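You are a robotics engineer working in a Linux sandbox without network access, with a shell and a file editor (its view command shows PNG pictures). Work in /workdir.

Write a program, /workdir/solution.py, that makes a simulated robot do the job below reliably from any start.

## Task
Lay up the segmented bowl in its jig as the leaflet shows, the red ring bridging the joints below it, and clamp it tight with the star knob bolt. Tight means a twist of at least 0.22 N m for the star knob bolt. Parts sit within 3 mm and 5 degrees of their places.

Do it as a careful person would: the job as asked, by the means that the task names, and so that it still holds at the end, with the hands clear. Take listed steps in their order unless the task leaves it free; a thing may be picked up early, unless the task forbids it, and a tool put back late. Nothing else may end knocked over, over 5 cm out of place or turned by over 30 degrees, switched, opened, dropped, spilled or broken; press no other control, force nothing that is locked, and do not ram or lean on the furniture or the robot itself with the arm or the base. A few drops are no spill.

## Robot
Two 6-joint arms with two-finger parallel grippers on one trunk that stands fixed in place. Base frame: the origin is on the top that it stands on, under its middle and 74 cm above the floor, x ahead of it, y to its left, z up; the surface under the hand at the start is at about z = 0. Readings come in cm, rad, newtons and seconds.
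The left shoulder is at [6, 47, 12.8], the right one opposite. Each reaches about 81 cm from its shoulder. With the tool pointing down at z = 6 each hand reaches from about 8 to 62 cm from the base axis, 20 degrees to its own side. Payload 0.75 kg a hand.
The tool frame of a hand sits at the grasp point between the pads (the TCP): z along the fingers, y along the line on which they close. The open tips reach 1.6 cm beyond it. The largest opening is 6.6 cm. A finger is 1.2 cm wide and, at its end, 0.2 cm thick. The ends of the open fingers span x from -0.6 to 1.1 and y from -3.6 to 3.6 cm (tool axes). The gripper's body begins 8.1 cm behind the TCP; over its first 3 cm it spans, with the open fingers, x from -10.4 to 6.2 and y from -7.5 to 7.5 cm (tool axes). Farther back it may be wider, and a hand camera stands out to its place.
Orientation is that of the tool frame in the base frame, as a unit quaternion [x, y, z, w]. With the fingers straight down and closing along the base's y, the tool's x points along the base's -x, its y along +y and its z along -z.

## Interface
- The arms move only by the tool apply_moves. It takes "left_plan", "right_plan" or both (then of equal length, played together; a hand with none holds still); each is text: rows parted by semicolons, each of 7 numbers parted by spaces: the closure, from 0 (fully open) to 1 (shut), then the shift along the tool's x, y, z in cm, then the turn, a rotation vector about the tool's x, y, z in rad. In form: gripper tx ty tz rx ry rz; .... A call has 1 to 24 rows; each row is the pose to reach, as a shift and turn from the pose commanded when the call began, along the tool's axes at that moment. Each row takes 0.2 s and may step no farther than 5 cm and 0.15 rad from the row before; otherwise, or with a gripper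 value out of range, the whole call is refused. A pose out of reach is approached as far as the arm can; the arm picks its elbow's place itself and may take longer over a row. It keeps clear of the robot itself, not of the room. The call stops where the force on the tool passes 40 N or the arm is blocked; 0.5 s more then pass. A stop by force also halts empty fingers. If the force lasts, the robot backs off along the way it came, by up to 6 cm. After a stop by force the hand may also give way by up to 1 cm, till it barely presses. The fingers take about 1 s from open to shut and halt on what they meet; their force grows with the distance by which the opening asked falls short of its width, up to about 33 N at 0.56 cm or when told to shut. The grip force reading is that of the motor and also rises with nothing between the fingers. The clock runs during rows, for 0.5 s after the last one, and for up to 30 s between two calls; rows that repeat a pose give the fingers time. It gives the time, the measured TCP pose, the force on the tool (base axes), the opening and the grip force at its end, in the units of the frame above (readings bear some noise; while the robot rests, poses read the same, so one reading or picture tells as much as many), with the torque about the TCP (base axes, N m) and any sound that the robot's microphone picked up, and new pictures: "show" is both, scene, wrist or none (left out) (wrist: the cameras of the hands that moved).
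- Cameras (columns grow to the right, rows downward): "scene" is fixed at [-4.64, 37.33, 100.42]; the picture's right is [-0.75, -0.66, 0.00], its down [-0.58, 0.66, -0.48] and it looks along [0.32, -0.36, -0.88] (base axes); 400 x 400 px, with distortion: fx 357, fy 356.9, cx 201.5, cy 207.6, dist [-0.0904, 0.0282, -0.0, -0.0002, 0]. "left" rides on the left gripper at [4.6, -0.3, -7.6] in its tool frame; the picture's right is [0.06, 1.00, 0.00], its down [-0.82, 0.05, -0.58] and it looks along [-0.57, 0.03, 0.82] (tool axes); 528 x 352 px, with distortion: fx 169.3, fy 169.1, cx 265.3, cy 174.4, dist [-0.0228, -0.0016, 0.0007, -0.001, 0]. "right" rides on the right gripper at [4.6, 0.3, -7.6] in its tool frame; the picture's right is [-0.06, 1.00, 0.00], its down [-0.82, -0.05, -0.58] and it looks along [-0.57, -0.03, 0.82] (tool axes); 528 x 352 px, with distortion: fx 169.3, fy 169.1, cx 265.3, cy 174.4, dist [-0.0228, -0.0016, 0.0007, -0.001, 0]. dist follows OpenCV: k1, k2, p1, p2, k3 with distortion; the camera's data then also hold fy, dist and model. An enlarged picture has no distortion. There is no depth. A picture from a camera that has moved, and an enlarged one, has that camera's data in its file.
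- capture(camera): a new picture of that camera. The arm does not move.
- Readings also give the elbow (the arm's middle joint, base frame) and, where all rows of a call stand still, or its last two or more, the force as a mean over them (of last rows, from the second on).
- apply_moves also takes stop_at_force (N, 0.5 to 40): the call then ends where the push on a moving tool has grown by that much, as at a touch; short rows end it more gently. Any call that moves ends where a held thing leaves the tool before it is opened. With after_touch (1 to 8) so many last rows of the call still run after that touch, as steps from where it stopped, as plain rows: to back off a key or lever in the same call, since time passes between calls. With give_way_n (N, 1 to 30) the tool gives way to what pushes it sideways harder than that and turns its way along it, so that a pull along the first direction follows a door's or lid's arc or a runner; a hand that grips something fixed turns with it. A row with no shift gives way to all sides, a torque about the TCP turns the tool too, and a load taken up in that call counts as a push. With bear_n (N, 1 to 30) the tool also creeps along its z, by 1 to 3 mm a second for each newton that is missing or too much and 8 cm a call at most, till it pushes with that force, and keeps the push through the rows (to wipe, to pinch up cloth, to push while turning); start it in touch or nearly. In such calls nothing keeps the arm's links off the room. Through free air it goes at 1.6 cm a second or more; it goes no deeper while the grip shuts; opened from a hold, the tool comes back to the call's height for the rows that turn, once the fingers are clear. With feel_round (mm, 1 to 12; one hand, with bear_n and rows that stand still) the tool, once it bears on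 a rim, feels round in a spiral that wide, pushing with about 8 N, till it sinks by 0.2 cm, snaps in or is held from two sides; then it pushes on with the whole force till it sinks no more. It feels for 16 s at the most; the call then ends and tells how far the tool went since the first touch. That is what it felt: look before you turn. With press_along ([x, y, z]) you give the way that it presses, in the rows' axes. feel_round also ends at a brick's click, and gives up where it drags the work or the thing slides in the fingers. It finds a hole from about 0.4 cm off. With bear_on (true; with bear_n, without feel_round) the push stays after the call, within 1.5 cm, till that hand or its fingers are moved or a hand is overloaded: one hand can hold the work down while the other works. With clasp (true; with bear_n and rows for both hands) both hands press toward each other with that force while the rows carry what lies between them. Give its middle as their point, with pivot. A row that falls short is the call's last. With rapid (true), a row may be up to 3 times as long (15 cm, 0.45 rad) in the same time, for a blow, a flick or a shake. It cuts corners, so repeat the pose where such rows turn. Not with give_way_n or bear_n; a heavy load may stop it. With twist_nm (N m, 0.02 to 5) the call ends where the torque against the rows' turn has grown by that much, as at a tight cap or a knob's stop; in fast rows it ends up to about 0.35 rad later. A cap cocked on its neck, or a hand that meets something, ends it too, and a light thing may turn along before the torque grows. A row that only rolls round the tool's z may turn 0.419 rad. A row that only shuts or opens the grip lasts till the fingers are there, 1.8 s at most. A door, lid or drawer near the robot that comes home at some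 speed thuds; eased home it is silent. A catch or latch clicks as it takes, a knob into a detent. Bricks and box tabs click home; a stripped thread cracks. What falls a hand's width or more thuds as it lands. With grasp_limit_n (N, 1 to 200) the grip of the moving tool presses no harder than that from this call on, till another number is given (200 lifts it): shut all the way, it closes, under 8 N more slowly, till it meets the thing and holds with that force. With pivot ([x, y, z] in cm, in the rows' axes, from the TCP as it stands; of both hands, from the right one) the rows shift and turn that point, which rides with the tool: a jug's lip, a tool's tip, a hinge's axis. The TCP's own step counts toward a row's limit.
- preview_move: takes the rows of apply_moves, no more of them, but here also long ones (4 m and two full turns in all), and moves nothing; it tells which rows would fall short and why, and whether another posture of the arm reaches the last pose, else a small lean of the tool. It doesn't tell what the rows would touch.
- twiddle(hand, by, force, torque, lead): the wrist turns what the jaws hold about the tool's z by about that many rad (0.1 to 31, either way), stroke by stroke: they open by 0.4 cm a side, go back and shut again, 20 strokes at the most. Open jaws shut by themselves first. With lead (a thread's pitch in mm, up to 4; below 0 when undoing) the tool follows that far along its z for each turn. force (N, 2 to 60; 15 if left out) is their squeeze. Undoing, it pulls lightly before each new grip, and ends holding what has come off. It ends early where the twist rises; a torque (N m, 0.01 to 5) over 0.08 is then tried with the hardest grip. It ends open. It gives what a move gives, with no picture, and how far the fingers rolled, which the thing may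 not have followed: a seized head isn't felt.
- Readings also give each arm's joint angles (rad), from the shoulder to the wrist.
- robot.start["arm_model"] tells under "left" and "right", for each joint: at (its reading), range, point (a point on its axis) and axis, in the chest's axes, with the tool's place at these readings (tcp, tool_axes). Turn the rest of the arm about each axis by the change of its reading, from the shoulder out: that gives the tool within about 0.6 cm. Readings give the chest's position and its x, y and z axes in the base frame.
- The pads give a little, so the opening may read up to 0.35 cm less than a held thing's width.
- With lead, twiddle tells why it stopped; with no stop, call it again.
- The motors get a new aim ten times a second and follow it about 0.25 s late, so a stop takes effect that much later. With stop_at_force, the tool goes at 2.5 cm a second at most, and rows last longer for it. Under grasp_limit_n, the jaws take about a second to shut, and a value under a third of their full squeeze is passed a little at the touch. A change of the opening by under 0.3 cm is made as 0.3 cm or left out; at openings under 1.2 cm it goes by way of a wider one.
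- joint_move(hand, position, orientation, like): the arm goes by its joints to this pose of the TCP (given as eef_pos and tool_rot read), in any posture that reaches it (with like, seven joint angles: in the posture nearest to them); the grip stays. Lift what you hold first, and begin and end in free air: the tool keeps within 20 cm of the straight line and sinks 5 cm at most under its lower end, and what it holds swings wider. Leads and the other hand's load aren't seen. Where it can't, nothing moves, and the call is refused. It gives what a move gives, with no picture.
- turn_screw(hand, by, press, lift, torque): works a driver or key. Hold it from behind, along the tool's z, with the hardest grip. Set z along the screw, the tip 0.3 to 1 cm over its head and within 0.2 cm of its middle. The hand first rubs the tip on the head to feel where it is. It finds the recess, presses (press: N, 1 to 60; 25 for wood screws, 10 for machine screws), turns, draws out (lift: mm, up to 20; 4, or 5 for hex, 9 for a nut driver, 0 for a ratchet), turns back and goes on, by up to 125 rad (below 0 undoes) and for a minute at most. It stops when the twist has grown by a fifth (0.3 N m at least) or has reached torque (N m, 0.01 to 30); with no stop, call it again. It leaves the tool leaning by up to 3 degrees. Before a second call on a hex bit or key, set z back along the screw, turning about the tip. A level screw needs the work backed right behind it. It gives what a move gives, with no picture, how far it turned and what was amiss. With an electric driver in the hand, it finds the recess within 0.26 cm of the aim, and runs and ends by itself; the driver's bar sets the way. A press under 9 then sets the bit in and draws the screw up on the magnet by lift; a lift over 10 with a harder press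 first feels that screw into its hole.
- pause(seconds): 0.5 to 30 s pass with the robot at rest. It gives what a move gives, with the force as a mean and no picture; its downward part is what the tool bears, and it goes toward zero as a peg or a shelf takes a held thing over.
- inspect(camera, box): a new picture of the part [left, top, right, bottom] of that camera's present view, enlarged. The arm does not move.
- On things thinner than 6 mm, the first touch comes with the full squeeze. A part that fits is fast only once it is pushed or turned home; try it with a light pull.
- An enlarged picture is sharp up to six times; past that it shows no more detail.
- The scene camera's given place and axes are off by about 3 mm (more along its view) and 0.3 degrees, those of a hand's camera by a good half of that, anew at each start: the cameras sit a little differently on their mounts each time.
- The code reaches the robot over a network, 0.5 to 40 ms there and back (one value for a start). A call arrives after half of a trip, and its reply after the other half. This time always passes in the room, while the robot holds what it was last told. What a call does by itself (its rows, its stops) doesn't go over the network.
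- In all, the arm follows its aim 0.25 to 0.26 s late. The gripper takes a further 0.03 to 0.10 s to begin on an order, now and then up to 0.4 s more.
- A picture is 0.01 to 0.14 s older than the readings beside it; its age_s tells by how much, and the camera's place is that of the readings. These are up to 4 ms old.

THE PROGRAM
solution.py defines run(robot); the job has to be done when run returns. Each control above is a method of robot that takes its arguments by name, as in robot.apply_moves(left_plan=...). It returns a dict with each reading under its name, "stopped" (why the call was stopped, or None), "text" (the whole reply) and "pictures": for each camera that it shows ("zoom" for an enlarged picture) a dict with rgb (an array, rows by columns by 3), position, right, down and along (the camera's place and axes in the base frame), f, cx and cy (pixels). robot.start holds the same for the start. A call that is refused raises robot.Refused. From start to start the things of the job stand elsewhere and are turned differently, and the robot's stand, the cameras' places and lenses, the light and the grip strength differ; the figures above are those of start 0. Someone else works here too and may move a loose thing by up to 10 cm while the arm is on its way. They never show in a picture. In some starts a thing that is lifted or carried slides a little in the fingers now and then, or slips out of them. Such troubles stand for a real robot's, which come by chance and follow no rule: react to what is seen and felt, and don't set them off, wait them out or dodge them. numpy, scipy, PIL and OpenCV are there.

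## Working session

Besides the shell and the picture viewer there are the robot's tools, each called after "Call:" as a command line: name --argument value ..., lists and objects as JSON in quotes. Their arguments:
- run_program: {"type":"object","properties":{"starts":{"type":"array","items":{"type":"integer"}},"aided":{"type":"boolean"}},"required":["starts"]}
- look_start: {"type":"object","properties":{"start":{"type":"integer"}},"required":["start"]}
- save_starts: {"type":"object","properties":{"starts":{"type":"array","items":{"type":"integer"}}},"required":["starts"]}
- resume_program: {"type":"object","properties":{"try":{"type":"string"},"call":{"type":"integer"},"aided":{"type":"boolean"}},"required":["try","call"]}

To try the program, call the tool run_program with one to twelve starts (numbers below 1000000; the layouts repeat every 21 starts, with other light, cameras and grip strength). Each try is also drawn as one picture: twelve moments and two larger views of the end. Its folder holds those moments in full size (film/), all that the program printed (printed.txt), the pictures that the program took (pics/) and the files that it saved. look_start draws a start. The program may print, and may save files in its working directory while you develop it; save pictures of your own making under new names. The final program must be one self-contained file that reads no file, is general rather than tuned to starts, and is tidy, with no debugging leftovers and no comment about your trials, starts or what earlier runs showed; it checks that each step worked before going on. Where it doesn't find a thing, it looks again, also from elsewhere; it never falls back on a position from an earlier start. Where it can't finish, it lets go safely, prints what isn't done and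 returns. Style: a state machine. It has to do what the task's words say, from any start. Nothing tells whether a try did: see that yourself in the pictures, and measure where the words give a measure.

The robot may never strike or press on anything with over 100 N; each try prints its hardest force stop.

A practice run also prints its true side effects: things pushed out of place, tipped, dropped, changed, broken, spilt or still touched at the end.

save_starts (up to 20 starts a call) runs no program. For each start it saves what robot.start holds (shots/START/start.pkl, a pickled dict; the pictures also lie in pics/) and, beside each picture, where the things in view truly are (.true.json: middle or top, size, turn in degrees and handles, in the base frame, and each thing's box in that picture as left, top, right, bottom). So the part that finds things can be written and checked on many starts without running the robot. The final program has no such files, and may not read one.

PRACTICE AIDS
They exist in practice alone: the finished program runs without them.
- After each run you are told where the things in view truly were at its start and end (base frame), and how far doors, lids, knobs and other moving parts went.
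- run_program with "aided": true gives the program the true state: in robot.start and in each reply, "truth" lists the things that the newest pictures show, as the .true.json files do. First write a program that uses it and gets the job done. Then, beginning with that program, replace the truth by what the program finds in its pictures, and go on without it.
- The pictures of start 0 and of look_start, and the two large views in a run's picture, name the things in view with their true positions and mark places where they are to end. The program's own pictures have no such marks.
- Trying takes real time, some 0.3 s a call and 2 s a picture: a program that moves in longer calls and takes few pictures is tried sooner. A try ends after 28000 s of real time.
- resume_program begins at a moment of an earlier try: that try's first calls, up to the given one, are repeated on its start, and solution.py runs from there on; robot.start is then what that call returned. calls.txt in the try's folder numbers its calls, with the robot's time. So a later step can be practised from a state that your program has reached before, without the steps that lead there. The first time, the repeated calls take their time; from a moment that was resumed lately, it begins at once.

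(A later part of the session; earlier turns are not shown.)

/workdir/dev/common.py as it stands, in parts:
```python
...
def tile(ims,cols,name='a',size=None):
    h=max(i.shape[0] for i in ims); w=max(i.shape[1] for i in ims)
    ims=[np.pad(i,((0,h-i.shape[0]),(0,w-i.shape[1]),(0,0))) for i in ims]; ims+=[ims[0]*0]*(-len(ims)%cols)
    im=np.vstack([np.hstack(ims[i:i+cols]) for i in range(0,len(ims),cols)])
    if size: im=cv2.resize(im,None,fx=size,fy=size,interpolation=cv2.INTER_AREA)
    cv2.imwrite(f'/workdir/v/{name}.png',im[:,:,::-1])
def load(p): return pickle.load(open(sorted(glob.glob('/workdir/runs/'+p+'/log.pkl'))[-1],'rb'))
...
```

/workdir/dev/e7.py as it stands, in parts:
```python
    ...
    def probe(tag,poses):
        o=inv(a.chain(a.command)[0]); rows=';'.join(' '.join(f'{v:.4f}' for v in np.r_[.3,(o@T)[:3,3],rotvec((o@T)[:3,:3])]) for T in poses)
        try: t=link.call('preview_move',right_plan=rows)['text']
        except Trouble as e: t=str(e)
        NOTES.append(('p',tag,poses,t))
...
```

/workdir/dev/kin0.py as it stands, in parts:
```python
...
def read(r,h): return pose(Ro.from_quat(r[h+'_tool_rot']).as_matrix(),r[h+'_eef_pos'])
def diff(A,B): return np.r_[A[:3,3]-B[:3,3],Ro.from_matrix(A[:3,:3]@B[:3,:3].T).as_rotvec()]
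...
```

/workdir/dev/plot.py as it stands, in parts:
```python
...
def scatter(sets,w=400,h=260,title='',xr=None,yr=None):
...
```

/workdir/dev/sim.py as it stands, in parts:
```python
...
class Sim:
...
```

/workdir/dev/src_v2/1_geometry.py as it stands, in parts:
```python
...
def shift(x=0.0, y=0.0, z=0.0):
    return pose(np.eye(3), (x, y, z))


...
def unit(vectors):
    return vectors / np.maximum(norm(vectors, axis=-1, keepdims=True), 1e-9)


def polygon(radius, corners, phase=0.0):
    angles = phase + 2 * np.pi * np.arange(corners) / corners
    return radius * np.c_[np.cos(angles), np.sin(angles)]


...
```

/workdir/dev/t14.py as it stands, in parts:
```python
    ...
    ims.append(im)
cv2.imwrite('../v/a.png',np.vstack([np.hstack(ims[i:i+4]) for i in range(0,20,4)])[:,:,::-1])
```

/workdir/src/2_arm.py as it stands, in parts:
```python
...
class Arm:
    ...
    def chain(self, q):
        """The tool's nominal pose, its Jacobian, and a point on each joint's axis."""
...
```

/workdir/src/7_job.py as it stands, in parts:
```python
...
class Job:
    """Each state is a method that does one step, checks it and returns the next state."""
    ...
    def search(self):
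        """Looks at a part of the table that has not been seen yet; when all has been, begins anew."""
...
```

```bash
cd /workdir/dev; cat > t63.py <<'E'
from common import *
import re
P=pickle.load(open('../runs/033_start45/probe.pkl','rb')); rec=[]; why=Counter(); free=[]
for name,poses,qs,t in P:
    m=re.search(r"\(row (\d+): ([^;]*); short by ([\d.]+) cm and ([\d.]+) rad",t)
    base=np.array([6,47 if name=='left' else -47,0])
    if not m: why[t[:60]]+=1; free.append((shift(*-base)@poses[-1],qs[-1])); continue
    why[m[2]]+=1; i=int(m[1])-1
    if 'body' in m[2] and i>0:
        step=norm(poses[1][:3,3]-poses[0][:3,3]); f=min(float(m[3])/step,1)
        T=poses[i].copy(); T[:3,3]+=f*(poses[i-1][:3,3]-poses[i][:3,3]); rec.append((shift(*-base)@T,qs[i-1],name,float(m[3]),float(m[4])))
    elif 'body' in m[2]: print('first',poses[0][:3,3],np.degrees(qs[0]),m[3],m[4])
print(why); pickle.dump((rec,free),open('/tmp/body.pkl','wb'))
import matplotlib; matplotlib.use('Agg'); import matplotlib.pyplot as plt
fig,ax=plt.subplots(2,3,figsize=(16,10)); ax=ax.ravel()
r=np.array([norm(T[:2,3]) for T,*_ in rec]); z=np.array([T[2,3] for T,*_ in rec]); inward=np.array([T[:3,:3].T@np.r_[-unit(T[:2,3]),0] for T,*_ in rec]); az=np.array([np.degrees(np.arctan2(T[1,3],T[0,3]))*(1 if n=='right' else -1) for T,q,n,*_ in rec])
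ax[0].scatter(r,z,c=inward[:,2]); lo=z<4
ax[1].scatter(inward[lo,2],r[lo],c=abs(inward[lo,1])); ax[2].scatter(az[lo],r[lo],c=inward[lo,2]); ax[3].scatter(inward[lo,0],r[lo],c=inward[lo,2]); q=np.degrees([x[1] for x in rec]); ax[4].scatter(q[:,2],q[:,4],c=z); ax[5].scatter(q[:,0],r,c=z)
plt.tight_layout(); plt.savefig('../v/a.png',dpi=75)
E
python t63.py
```

```text
first [27.31 58.02 20.66] [ 68.47 -22.69 133.24 -52.24  88.91 -65.32] 1.1 0.209
first [ 27.   -58.59  15.47] [ -67.99  -14.77  136.58   49.65   83.92 -125.73] 1.1 0.087
Counter({"the arm would meet the robot's body": 369, 'joint 6 at its end (1 is at the shoulder)': 26, 'every row is in reach': 11, 'joint 5 at its end (1 is at the shoulder)': 10, "the arm can't take that pose from this posture": 3, 'joint 5, 6 at its end (1 is at the shoulder)': 1})Traceback (most recent call last):
  File "/workdir/dev/t63.py", line 14, in <module>
    import matplotlib; matplotlib.use('Agg'); import matplotlib.pyplot as plt
    ^^^^^^^^^^^^^^^^^
ModuleNotFoundError: No module named 'matplotlib'
```

```bash
cd /workdir/dev; sed -i '/^import matplotlib/,$d' t63.py; cat > t64.py <<'E'
from common import *
rec,free=pickle.load(open('/tmp/body.pkl','rb'))
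r=np.array([norm(T[:2,3]) for T,*_ in rec]); z=np.array([T[2,3] for T,*_ in rec]); inward=np.array([T[:3,:3].T@np.r_[-unit(T[:2,3]),0] for T,*_ in rec]); az=np.array([np.degrees(np.arctan2(T[1,3],T[0,3]))*(1 if n=='right' else -1) for T,q,n,*_ in rec]); q=np.degrees([x[1] for x in rec]); sd=np.array([1 if x[2]=='right' else -1 for x in rec])
def sc(x,y,c,lab):
    im=np.full((400,520,3),255,np.uint8); col=cv2.applyColorMap(np.uint8(255*(c-c.min())/np.ptp(c))[:,None],cv2.COLORMAP_JET)[:,0,::-1]
    for a,b,k in zip(x,y,col): cv2.circle(im,(int(40+460*(a-x.min())/np.ptp(x)),int(370-340*(b-y.min())/np.ptp(y))),3,k.tolist(),-1)
    cv2.putText(im,f'{lab} x {x.min():.1f}..{x.max():.1f} y {y.min():.1f}..{y.max():.1f} c {c.min():.1f}..{c.max():.1f}',(3,14),0,.45,(0,0,0),1); return im
lo=z<4
tile([sc(r,z,inward[:,2],'r,z,inz'),sc(inward[lo,2],r[lo],abs(inward[lo,1]),'inz,r,iny'),sc(az[lo],r[lo],inward[lo,2],'az,r,inz'),sc(inward[lo,0],r[lo],inward[lo,2],'inx,r,inz'),sc(q[:,2],q[:,4],z,'q2,q4,z'),sc(q[:,0]*sd,r,z,'q0,r,z')],3)
E
python t64.py
```

```text
(no output)
```

View /workdir/v/a.png

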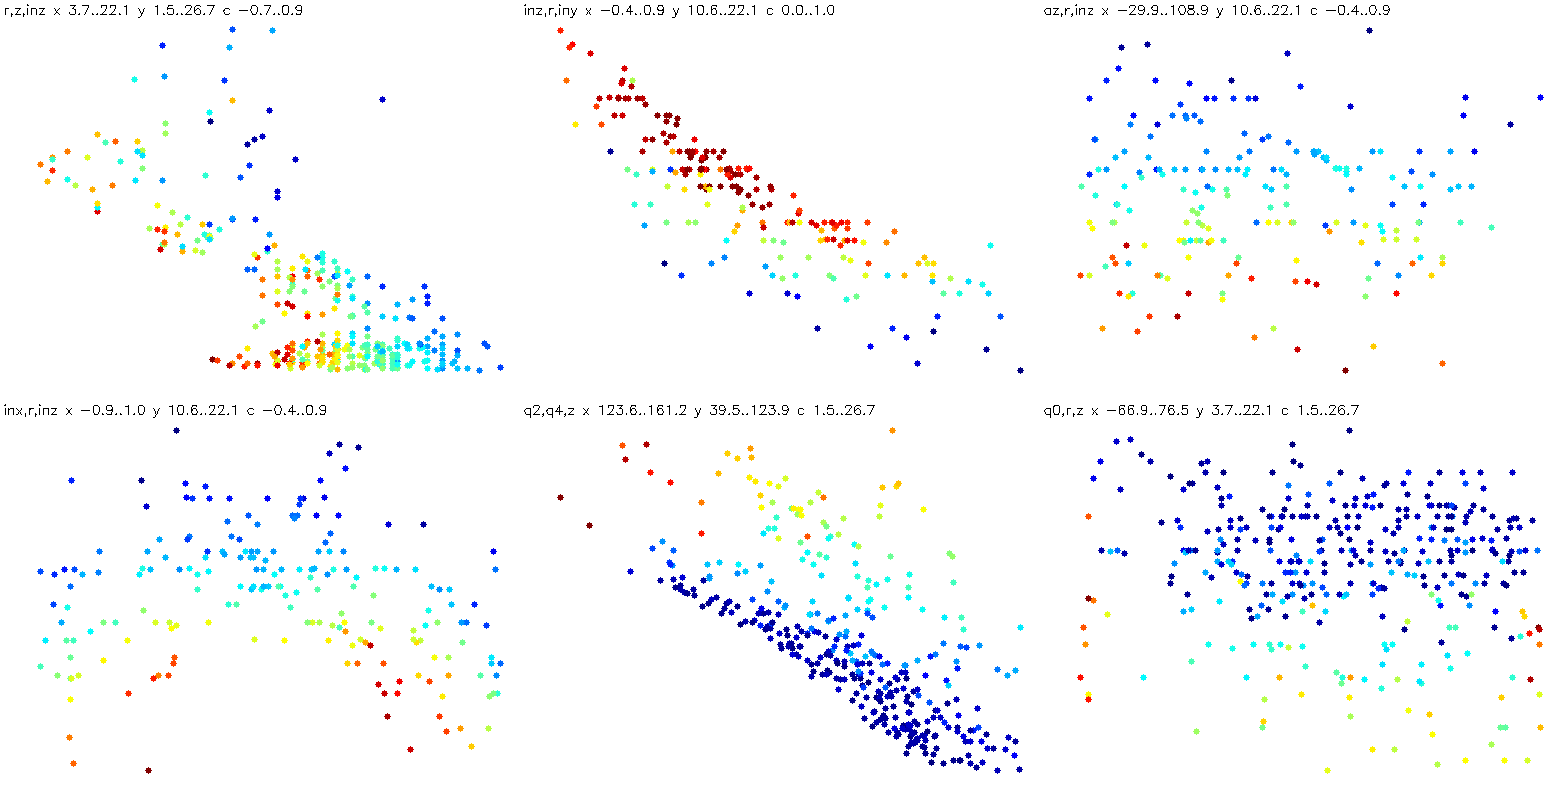

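```bash
cd /workdir/dev; cat > t65.py <<'E'
from common import *
from scipy.optimize import least_squares
rec,free=pickle.load(open('/tmp/body.pkl','rb'))
sd=np.array([1 if x[2]=='right' else -1 for x in rec]); q=np.degrees([x[1] for x in rec]); q0=q[:,0]*sd
print('outward',np.c_[q0,q[:,1],q[:,2],[x[0][2,3] for x in rec]][q0<-58].round(1).tolist()); print('inward',np.c_[q0,q[:,1],q[:,2],[x[0][2,3] for x in rec]][q0>72].round(1).tolist())
keep=(q0>-63)&(q0<75); Ts=np.array([x[0] for x in rec])[keep]; q=q[keep]
def boxpts(x0,x1,y,z0,z1,n=9):
    t=np.linspace(0,1,n); P=[]
    for a in(0,1):
        for b in(0,1): P+=[np.c_[t,t*0+a,t*0+b],np.c_[t*0+a,t,t*0+b],np.c_[t*0+a,t*0+b,t]]
    return np.vstack(P)*[x1-x0,2*y,z1-z0]+[x0,-y,z0]
def cyl(P,R,H):
    a,b=norm(P[...,:2],axis=-1)-R,P[...,2]-H
    return np.where((a>0)&(b>0),np.hypot(a,b),np.maximum(a,b))
def place(pts): return np.einsum('nij,pj->npi',Ts[:,:3,:3],pts)+Ts[:,None,:3,3]
def dist(p,parts=False):
    boxes=[boxpts(-p[0],p[0],p[1],-6,p[2]),boxpts(-p[3],p[4],p[5],-9,p[6]),boxpts(-p[7],p[8],p[9],-20,p[10])]
    D=np.array([[cyl(place(b),R,H).min(1) for R,H in((p[11],p[12]),(p[13],p[14]))] for b in boxes])
    return D if parts else D.min((0,1))
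best=None; rng=np.random.default_rng(0)
for k in range(10):
    p0=np.array([1.5,3.5,1.6,2.5,2.5,7,-5,5,5,5,-8,11,8,6,15.])+rng.normal(0,1,15)*(k>0)
    s=least_squares(lambda p:np.r_[dist(p),(p-p0)*.03],p0,loss='soft_l1',f_scale=.3,max_nfev=40)
    d=dist(s.x); print(round(s.cost,1),s.x.round(1),np.percentile(d,[1,5,25,75,95,99]).round(2))
    if best is None or s.cost<best.cost: best=s
D=dist(best.x,True); d=D.min((0,1)); print(Counter(D.reshape(6,-1).argmin(0).tolist()))
for i in np.argsort(-abs(d))[:12]: print(d[i].round(2),D.reshape(6,-1)[:,i].argmin(),Ts[i][:3,3],Ts[i][:3,:3].T@np.r_[-unit(Ts[i][:2,3]),0],Ts[i][2,:3],q[i].round())
E
time python t65.py
```

```text
outward [[-62.6, -17.6, 156.2, 4.4], [-60.3, 17.5, 136.4, 2.4], [-66.9, -57.1, 132.6, 23.2], [-62.7, -54.8, 145.1, 20.7], [-64.1, -42.8, 143.8, 21.5], [-64.3, -55.2, 143.2, 17.4], [-58.2, -37.7, 149.8, 16.7], [-64.1, -51.2, 131.0, 23.1], [-65.7, -19.8, 128.6, 21.5], [-65.0, -53.1, 150.8, 19.9], [-60.6, 1.0, 149.8, 4.1], [-64.3, -46.1, 123.6, 26.7]]
inward [[76.4, -45.9, 135.2, 20.6], [76.0, -58.4, 126.0, 26.7], [72.0, -26.3, 155.4, 3.4], [76.5, -38.8, 136.5, 18.9], [74.1, -7.7, 147.8, 2.3], [73.1, -61.8, 135.1, 23.0], [72.6, -31.9, 142.0, 16.3], [75.7, -17.2, 144.1, 7.5], [76.4, -43.1, 129.0, 25.4], [73.7, -62.8, 130.7, 25.5], [76.5, -52.0, 141.5, 16.4]]
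35.5 [ 1.7  4.5 -0.4  2.6  2.5  6.2 -6.3  3.5  4.7  7.6 -9.  11.3  9.8  5.6 17.3] [-1.72 -1.05 -0.36  0.3   0.9   2.69]
38.4 [ 1.9  4.6  0.2  2.4  2.8  7.2 -6.4  7.7  5.7  4.  -8.4 10.8  9.8  4.3 17.6] [-1.62 -1.16 -0.39  0.38  1.1   2.36]
35.6 [ 1.8  4.5 -0.4  2.6  2.5  6.3 -6.2  2.4  5.2  7.7 -9.4 11.2  9.8  5.6 17.1] [-1.68 -1.02 -0.37  0.33  0.96  2.73]
39.9 [  2.    4.8   0.1   3.5   4.1   7.9  -7.5   8.3   6.7   6.8 -11.2  10.7   9.8   4.3  17.7] [-1.74 -1.3  -0.4   0.38  1.09  2.45]
38.2 [ 1.6  4.3  0.2  2.4  2.4  6.7 -5.   8.1  5.3  3.2 -8.6 11.  10.   3.7 17.9] [-1.41 -0.98 -0.4   0.37  1.23  2.46]
36.8 [ 1.9  4.6 -1.   1.3  3.   7.4 -8.   8.5  4.7  2.9 -8.9 11.4 10.1  5.3 18.2] [-1.71 -1.08 -0.39  0.35  1.03  2.22]
36.8 [ 1.9  4.6 -0.8  1.1  3.   7.5 -7.6  8.2  5.   3.3 -8.5 11.3  9.9  5.2 18. ] [-1.7  -1.05 -0.38  0.35  1.09  2.29]
39.1 [  1.6   4.4  -0.6   1.8   2.6   6.8  -7.2   6.5   5.9   7.3 -10.6  11.5   9.6   5.7  17.6] [-2.05 -1.17 -0.41  0.35  1.06  2.56]
37.0 [ 1.8  4.3 -1.2  1.   1.9  7.2 -8.2  3.8  3.9  4.4 -8.5 11.7 10.3  5.6 18.4] [-1.66 -1.1  -0.4   0.35  1.01  2.12]
37.7 [ 2.   4.6 -0.4  1.3  2.6  7.6 -7.5 10.2  5.   2.4 -9.1 11.  10.1  5.2 17.6] [-1.67 -1.03 -0.43  0.36  1.01  2.31]
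Counter({0: 151, 2: 87, 4: 51, 1: 48, 3: 11, 5: 6})
7.82 1 [ 8.27 -2.31 25.52] [ 0.8  -0.41 -0.43] [-0.47  0.   -0.88] [ 74. -63. 131. -30. 120. 100.]
5.94 1 [10.11  4.56 22.96] [ 0.81 -0.43 -0.4 ] [-0.45  0.   -0.9 ] [ 73. -62. 135. -26.  98.  69.]
4.44 1 [12.49  3.19 20.7 ] [-0.56 -0.61 -0.56] [ 0.71  0.   -0.7 ] [-63. -55. 145.  42. 107.  72.]
3.27 1 [11.1  -4.54 18.22] [ 0.71 -0.32 -0.63] [-0.66  0.   -0.75] [ 72. -68. 151. -41. 110. 102.]
-2.39 1 [ 5.01  5.57 15.51] [ 0.63 -0.77 -0.13] [ 0.24  0.35 -0.9 ] [ -9. -53. 147.  20. 102.  -4.]
2.18 5 [ 0.57 12.59 18.8 ] [ 0.39  0.73 -0.57] [-0.87  0.08 -0.49] [   5.  -40.  151.   44.  111. -127.]
-2.14 1 [ 5.89 -1.09 13.86] [0.67 0.66 0.34] [ 0.41  0.05 -0.91] [ 10. -41. 145.  -6. 100. -21.]
-1.77 1 [ 1.45  5.82 13.57] [ 0.92  0.37 -0.1 ] [-0.11  0.   -0.99] [ 64. -68. 151.   3.  92. -33.]
-1.75 3 [ 8.86  8.53 12.66] [-0.47 -0.76 -0.44] [ 0.37  0.28 -0.88] [  2. -67. 156.  25.  77.  80.]
-1.69 3 [10.06  2.97 12.25] [-0.06  0.92 -0.39] [ 0.01 -0.39 -0.92] [   8.  -74.  157.    5.   74. -103.]
-1.66 1 [ 8.31  1.15 13.72] [-0.45 -0.85  0.28] [ 0.15 -0.38 -0.91] [-15. -37. 143.  10.  96.  92.]
1.65 0 [14.22  4.05  3.59] [0.45 0.41 0.79] [ 0.77  0.28 -0.58] [ 23.  16. 129.  -5.  89. -24.]
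real	3m48.540s
user	3m34.089s
sys	0m14.377s
```

```bash
cd /workdir/dev; cat > t66.py <<'E'
from common import *
from scipy.optimize import least_squares
rec,free=pickle.load(open('/tmp/body.pkl','rb'))
sd=np.array([1 if x[2]=='right' else -1 for x in rec]); q=np.degrees([x[1] for x in rec]); q0=q[:,0]*sd
print(Counter(x[3] for x in rec).most_common(12))
keep=(q0>-62)&(q0<72); Ts=np.array([x[0] for x in rec])[keep]; q=q[keep]; sd=sd[keep]; short=np.array([x[3] for x in rec])[keep]
def cyl(P,R,H):
    a,b=norm(P[...,:2],axis=-1)-R,P[...,2]-H
    return np.where((a>0)&(b>0),np.hypot(a,b),np.maximum(a,b))
def place(pts): return np.einsum('nij,pj->npi',Ts[:,:3,:3],pts)+Ts[:,None,:3,3]
def mk(kind,K):
    def dist(p,parts=False):
        S=p[4:].reshape(-1,4); S=np.vstack([S,S*[1,-1,1,1]]); P=place(S[:,:3])
        if kind=='cyl': D=np.array([cyl(P,p[0],p[1]),cyl(P,p[2],p[3])])
        elif kind=='sph': D=np.array([norm(P-Z*p[1],axis=-1)-p[0],norm(P-Z*p[3],axis=-1)-p[2]])
        elif kind=='box':
            e=np.abs(P[...,:2])-p[0]; e=np.dstack([e,P[...,2]-p[1]]); D=np.array([norm(e.clip(0),axis=-1)+e.max(-1).clip(None,0),cyl(P,p[2],p[3])])
        D=D-S[:,3]
        return D if parts else D.min((0,2))
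    return dist
rng=np.random.default_rng(0); t0=time.time()
for kind,b0 in(('cyl',[10,8,5,15]),('sph',[11,3,6,12]),('box',[8,8,5,15])):
  best=None; dist=mk(kind,4)
  for k in range(12):
    p0=np.r_[b0,0,2.5,0,2, 0,3,-4,2, 0,5,-8,3, 2,1,-9,4]+rng.normal(0,1,20)
    s=least_squares(lambda p:np.r_[dist(p),(p-p0)*.02],p0,loss='soft_l1',f_scale=.3,max_nfev=30)
    if best is None or s.cost<best.cost: best=s
  d=dist(best.x); print(kind,round(best.cost,1),best.x[:4].round(1),best.x[4:].reshape(-1,4).round(1).tolist(),np.percentile(d,[1,5,25,75,95,99]).round(2),round(time.time()-t0))
  az=np.degrees(np.arctan2(Ts[:,1,3],Ts[:,0,3]))*sd; lo=Ts[:,2,3]<9
  print([round(d[lo&(az>a)&(az<a+15)].mean(),2) for a in range(-30,105,15)],[round(d[lo&(sd==s)].mean(),2) for s in(1,-1)],[(s,round(d[lo&(short==s)].mean(),2),round(d[lo&(short==s)].std(),2)) for s in(.3,.4,.5,.6)])
E
time python t66.py
```

```text
[(0.6, 67), (0.7, 62), (0.5, 53), (0.8, 49), (0.4, 47), (0.9, 34), (0.3, 29), (1.0, 11), (1.1, 10), (1.2, 5)]
cyl 27.3 [ 8.7  7.6  0.5 18.5] [[0.5, 3.6, 0.3, 3.4], [-0.3, 3.6, -5.0, 5.7], [0.2, 5.3, -9.1, 5.4], [6.3, 3.6, -8.4, 2.0]] [-1.21 -0.9  -0.32  0.32  0.91  1.82] 4
[np.float64(0.14), np.float64(-0.02), np.float64(-0.01), np.float64(0.05), np.float64(0.12), np.float64(0.08), np.float64(-0.2), np.float64(-0.62), np.float64(-0.33)] [np.float64(-0.06), np.float64(0.14)] [(0.3, np.float64(0.01), np.float64(0.43)), (0.4, np.float64(-0.03), np.float64(0.47)), (0.5, np.float64(0.04), np.float64(0.52)), (0.6, np.float64(0.05), np.float64(0.39))]
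sph 36.4 [11.1  3.4  2.4 18.9] [[0.5, 3.9, -1.6, 2.2], [0.4, 5.8, -8.3, 3.1], [-1.1, 3.7, -6.2, 3.8], [6.2, 2.6, -10.8, 1.1]] [-1.9  -1.32 -0.38  0.37  1.13  1.87] 7
[np.float64(0.26), np.float64(0.02), np.float64(0.02), np.float64(0.17), np.float64(0.18), np.float64(0.18), np.float64(-0.32), np.float64(-0.51), np.float64(-0.4)] [np.float64(0.0), np.float64(0.18)] [(0.3, np.float64(-0.05), np.float64(0.45)), (0.4, np.float64(0.01), np.float64(0.56)), (0.5, np.float64(0.05), np.float64(0.6)), (0.6, np.float64(0.1), np.float64(0.55))]
box 33.5 [ 2.1  4.6 -5.9 16.8] [[0.4, 3.8, -1.6, 10.7], [-1.0, 3.7, -5.5, 11.9], [0.5, 4.8, -8.7, 12.3], [11.9, 1.0, -5.7, 3.0]] [-1.67 -1.12 -0.3   0.31  1.26  1.85] 11
[np.float64(0.29), np.float64(0.14), np.float64(0.19), np.float64(0.16), np.float64(-0.0), np.float64(-0.09), np.float64(-0.38), np.float64(-0.58), np.float64(-0.18)] [np.float64(0.02), np.float64(0.15)] [(0.3, np.float64(-0.06), np.float64(0.45)), (0.4, np.float64(0.06), np.float64(0.54)), (0.5, np.float64(0.05), np.float64(0.56)), (0.6, np.float64(0.12), np.float64(0.51))]
real	0m11.507s
user	0m11.328s
sys	0m0.138s
```

```bash
cd /workdir/dev; sed -i 's|f=min(float(m\[3\])/step,1)|f=float(m[3])/step|' t63.py; python t63.py >/dev/null; python - <<'E'
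s=open('t66.py').read()
s=s.replace("print([round(d[lo&(az>a)&(az<a+15)].mean(),2) for a in range(-30,105,15)],[round(d[lo&(sd==s)].mean(),2) for s in(1,-1)],[(s,round(d[lo&(short==s)].mean(),2),round(d[lo&(short==s)].std(),2)) for s in(.3,.4,.5,.6)])",
"print(np.array([d[lo&(az>a)&(az<a+15)].mean() for a in range(-30,105,15)]),np.array([d[lo&(az>a)&(az<a+15)].std() for a in range(-30,105,15)]),np.array([d[lo&(sd==s)].mean() for s in(1,-1)]),np.array([d[lo&(short==s)].mean() for s in(.3,.4,.5,.6,.7,.8,.9)]))")
open('t66.py','w').write(s)
E
python t66.py; python - <<'E'
import pickle; from collections import Counter
rec,free=pickle.load(open('/tmp/body.pkl','rb')); print(Counter(x[4] for x in rec).most_common(8))
E
```

```text
[(0.6, 67), (0.7, 62), (0.5, 53), (0.8, 49), (0.4, 47), (0.9, 34), (0.3, 29), (1.0, 11), (1.1, 10), (1.2, 5)]
cyl 27.3 [ 8.7  7.7  0.5 18.4] [[0.5, 3.7, 0.3, 3.4], [-0.3, 3.6, -5.0, 5.8], [0.2, 5.3, -9.2, 5.4], [6.7, 3.6, -8.5, 1.9]] [-1.27 -0.88 -0.32  0.32  0.89  1.88] 4
[ 0.16 -0.03 -0.    0.04  0.1   0.07 -0.16 -0.61 -0.34] [0.63 0.37 0.36 0.34 0.41 0.55 0.54 0.38 0.35] [-0.05  0.15] [-0.05 -0.09 -0.02 -0.01 -0.05  0.08  0.08]
sph 36.6 [11.2  3.4  2.6 18.9] [[0.5, 3.9, -1.6, 2.1], [-1.3, 4.0, -5.8, 3.3], [0.3, 5.7, -8.5, 3.1], [6.4, -2.8, -10.7, 0.8]] [-1.92 -1.34 -0.37  0.36  1.24  1.99] 7
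[ 0.29  0.03  0.04  0.16  0.17  0.16 -0.28 -0.5  -0.42] [0.8  0.48 0.43 0.59 0.38 0.62 0.57 0.4  0.5 ] [0.01 0.2 ] [-0.1  -0.04 -0.    0.05  0.08  0.13  0.23]
box 33.8 [ 2.3  4.7 -4.9 14.7] [[0.3, 4.0, -1.4, 10.3], [-2.1, 5.1, -4.7, 10.0], [-2.3, 11.6, -7.6, 5.5], [0.9, 4.5, -8.5, 12.2]] [-1.67 -1.08 -0.36  0.34  1.43  2.01] 11
[ 0.31  0.17  0.2   0.17 -0.04 -0.16 -0.31 -0.39 -0.28] [0.68 0.38 0.35 0.7  0.31 0.53 0.58 0.75 0.23] [0.04 0.15] [-0.04 -0.04 -0.03  0.15  0.06  0.16  0.14]
[(0.0, 367)]
```

```bash
cd /workdir/dev; cat > t67.py <<'E'
from common import *
from scipy.optimize import least_squares
rec,free=pickle.load(open('/tmp/body.pkl','rb'))
sd=np.array([1 if x[2]=='right' else -1 for x in rec]); q=np.degrees([x[1] for x in rec]); q0=q[:,0]*sd; zz=np.array([x[0][2,3] for x in rec])
keep=(q0>-62)&(q0<72)&(zz<10); Ts=np.array([x[0] for x in rec])[keep]; q=q[keep]; sd=sd[keep]
def place(pts): return np.einsum('nij,pj->npi',Ts[:,:3,:3],pts)+Ts[:,None,:3,3]
AZ=np.arange(-60,151,15)
def dist(p,parts=False):
    S=p[1+len(AZ):].reshape(-1,4); S=np.vstack([S,S*[1,-1,1,1]]); P=place(S[:,:3])
    az=np.degrees(np.arctan2(P[...,1],P[...,0]))*sd[:,None]
    a,b=norm(P[...,:2],axis=-1)-np.interp(az,AZ,p[1:1+len(AZ)]),P[...,2]-p[0]
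    D=np.where((a>0)&(b>0),np.hypot(a,b),np.maximum(a,b))-S[:,3]
    return (D,P,az) if parts else D.min(1)
rng=np.random.default_rng(0); t0=time.time(); res=[]
for k in range(14):
    p0=np.r_[7.7,[8.7]*len(AZ),np.array([.5,3.7,.3,3.4,0,3.6,-5,5.5,0,5.3,-9,5.4,5,2,-9,3,-5,2,-9,3])+rng.normal(0,.8,20)]
    s=least_squares(lambda p:np.r_[dist(p),(p-p0)*.02,np.diff(p[1:1+len(AZ)])*.2],p0,loss='soft_l1',f_scale=.3,max_nfev=30); res.append((s.cost,k,s.x))
for c,k,x in sorted(res)[:3]:
    d=dist(x); print(round(c,1),x[0].round(1),x[1:1+len(AZ)].round(1),x[1+len(AZ):].reshape(-1,4).round(1).tolist(),np.percentile(d,[1,5,25,75,95,99]).round(2),round(time.time()-t0))
    D,P,az=dist(x,True); print(Counter((D.argmin(1)%5).tolist()))
E
python t67.py
```

```text
10.0 8.4 [11.6 11.5 11.1 11.  10.3 10.8 11.1 11.1 10.5  9.6 10.6 11.  10.9 10.9 10.9] [[0.3, 3.4, -0.1, 1.7], [-0.0, 3.6, -4.5, 3.6], [0.1, 4.8, -9.2, 3.6], [4.3, 1.9, -9.6, 2.6], [-2.9, 0.1, -11.8, 6.2]] [-0.88 -0.54 -0.18  0.19  0.47  0.78] 5
Counter({1: 129, 0: 86, 2: 47, 4: 11, 3: 4})
10.0 8.3 [11.3 11.2 10.8 10.7 10.  10.5 10.8 10.8 10.1  9.4 10.3 10.7 10.6 10.6 10.6] [[0.3, 3.4, -0.1, 2.0], [-0.0, 3.6, -4.7, 3.9], [0.1, 5.0, -9.1, 3.8], [4.7, 2.3, -9.2, 2.2], [-6.0, 3.5, -9.1, 2.2]] [-0.81 -0.52 -0.18  0.2   0.49  0.78] 5
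Counter({1: 134, 0: 86, 2: 45, 4: 8, 3: 4})
10.0 8.1 [10.7 10.4 10.1 10.   9.3  9.8 10.  10.1  9.4  8.6  9.6  9.9  9.9  9.9  9.9] [[0.5, 3.5, 0.1, 2.5], [-0.1, 3.6, -4.6, 4.6], [0.1, 5.5, -9.1, 4.1], [5.5, 3.0, -9.4, 2.6], [-5.0, 1.7, -11.1, 5.1]] [-0.85 -0.55 -0.2   0.19  0.52  0.74] 5
Counter({1: 138, 0: 81, 2: 41, 4: 11, 3: 6})
```

```bash
cd /workdir/dev; cat >> t67.py <<'E'
from sim import Sim
A={a.name:a for a in Job(Sim(0)).arms}; S=pickle.load(open('/tmp/stops.pkl','rb')); x=sorted(res)[0][2]
import re
Ts=[];sh=[]
for i,n,c0,cmds,qq,t in S:
    row=int(re.search(r'row (\d+)',t)[1]); T=A[n].chain(cmds[row-1])[0]
    if T[2,3]<10: Ts.append(shift(-6,47)@T); sh.append(float(re.search(r'short by ([\d.]+)',t)[1]))
Ts=np.array(Ts); sd=np.ones(len(Ts)); D,P,az=dist(x,True); print(D.min(1),np.array(sh),D.argmin(1)%5,az[np.arange(len(Ts)),D.argmin(1)])
Ts=np.array([shift(-6,47)@A[n].chain(qq)[0] for i,n,c0,cmds,qq,t in S if qq[1]>-1]); print(dist(x))
E
python t67.py | tail -4
```

```text
10.0 8.1 [10.7 10.4 10.1 10.   9.3  9.8 10.  10.1  9.4  8.6  9.6  9.9  9.9  9.9  9.9] [[0.5, 3.5, 0.1, 2.5], [-0.1, 3.6, -4.6, 4.6], [0.1, 5.5, -9.1, 4.1], [5.5, 3.0, -9.4, 2.6], [-5.0, 1.7, -11.1, 5.1]] [-0.85 -0.55 -0.2   0.19  0.52  0.74] 5
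Counter({1: 138, 0: 81, 2: 41, 4: 11, 3: 6})
[-0.59 -0.63 -0.35 -0.56 -0.8  -0.4  -0.56 -0.59 -0.65 -0.8  -0.7 ] [0.4 0.9 0.3 0.6 1.  0.3 0.4 0.6 0.9 1.1 0.9] [1 1 1 1 1 1 1 1 1 1 1] [59.58 61.22 53.82 61.38 61.67 53.93 59.67 55.13 61.25 61.87 61.19]
[-0.39 -0.24 -0.15 -0.2  -0.36 -0.16 -0.36 -0.17 -0.24 -0.38 -0.26]
```

```bash
cd /workdir/dev; cat > t68.py <<'E'
# simple two-drum model, one-sided
from common import *
from scipy.optimize import least_squares
rec,free=pickle.load(open('/tmp/body.pkl','rb'))
sd=np.array([1 if x[2]=='right' else -1 for x in rec]); q=np.degrees([x[1] for x in rec]); q0=q[:,0]*sd
keep=(q0>-60)&(q0<72); Ts=np.array([x[0] for x in rec])[keep]; q=q[keep]; sd=sd[keep]
def place(pts): return np.einsum('nij,pj->npi',Ts[:,:3,:3],pts)+Ts[:,None,:3,3]
def cyl(P,R,H):
    a,b=norm(P[...,:2],axis=-1)-R,P[...,2]-H
    return np.where((a>0)&(b>0),np.hypot(a,b),np.maximum(a,b))
B=np.array([[0.3,3.4,-0.1,1.7],[0,3.6,-4.5,3.6],[0.1,4.8,-9.2,3.6],[4.3,1.9,-9.6,2.6],[-2.9,0.1,-11.8,6.2]])
rng=np.random.default_rng(0)
for M in(6,9,12):
  def dist(p):
    S=p[:20].reshape(-1,4); S=np.vstack([S,S*[1,-1,1,1]]); P=place(S[:,:3]); P[...,1]*=sd[:,None]; C=p[20:].reshape(-1,4)
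    return (norm(P[:,:,None]-C[:,:3],axis=-1)-S[:,3:]-C[:,3]).min((1,2))
  res=[]; t0=time.time()
  for k in range(4):
    C=np.vstack([np.c_[polygon(5.5,8,rng.uniform(-1.2,-.6))[:5],[4]*5,[5.3]*5],[0,0,13,5.5]]+[[*polygon(rng.uniform(1,6),1,rng.uniform(-.5,2))[0],rng.uniform(1,10),4] for _ in range(M-6)])
    p0=np.r_[B.ravel(),C.ravel()]
    s=least_squares(lambda p:np.r_[dist(p),(p-p0)*.05],p0,loss='soft_l1',f_scale=.3,max_nfev=25); res.append((s.cost,k,s.x))
  c,k,x=min(res); print(M,round(c,1),np.percentile(dist(x),[1,5,25,75,95,99]).round(2),x[:20].reshape(-1,4).round(1).tolist(),x[20:].reshape(-1,4).round(1).tolist(),round(time.time()-t0))
E
timeout 200 python t68.py
```

```text
6 17.2 [-1.38 -0.57 -0.23  0.2   0.68  1.23] [[0.2, 3.5, 0.4, 1.2], [-0.1, 3.4, -4.7, 3.0], [0.0, 4.0, -8.5, 3.9], [7.4, 4.0, -8.3, -0.4], [-3.6, -0.0, -11.9, 5.5]] [[2.1, -5.1, 4.0, 5.3], [6.8, -3.3, 5.8, 4.7], [6.7, 2.8, 5.7, 4.7], [5.0, 5.1, 5.5, 4.9], [-2.5, 6.4, 5.8, 5.5], [0.8, 0.4, 17.9, 2.4]] 5
9 15.7 [-1.28 -0.56 -0.21  0.2   0.62  1.22] [[0.2, 3.6, 0.5, 0.9], [-0.0, 3.5, -4.5, 2.6], [0.1, 3.9, -8.6, 3.8], [4.8, 2.2, -9.2, 1.4], [-4.6, -0.0, -13.6, 6.1]] [[6.5, -3.9, 5.7, 5.0], [7.5, -2.7, 5.9, 4.2], [5.3, 5.1, 5.5, 5.0], [-0.8, 6.8, 5.5, 4.9], [-3.5, 4.3, 4.0, 5.3], [0.1, 0.1, 17.9, 3.0], [1.1, 1.4, 10.1, 4.7], [6.9, 2.9, 5.7, 4.8], [1.4, 2.2, 4.0, 4.0]] 7
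12 17.1 [-1.27 -0.66 -0.21  0.19  0.7   1.11] [[0.2, 3.7, 0.2, 1.0], [-0.1, 3.6, -4.6, 2.9], [0.3, 4.3, -8.3, 3.4], [5.5, 2.1, -9.7, 1.2], [-3.7, -0.0, -12.5, 5.6]] [[6.3, -3.7, 5.7, 5.1], [6.3, -1.5, 5.0, 5.1], [5.3, 3.8, 5.4, 5.8], [-1.2, 6.0, 5.2, 5.6], [-3.5, 4.2, 4.0, 5.3], [0.3, 0.3, 18.1, 2.7], [4.0, 2.8, 7.5, 3.9], [-1.2, 4.4, 2.0, 4.0], [-2.5, 6.4, 8.9, 3.7], [0.6, 1.3, 10.4, 4.8], [8.8, -0.2, 7.6, 2.4], [0.1, 5.4, 5.3, 4.0]] 12
```

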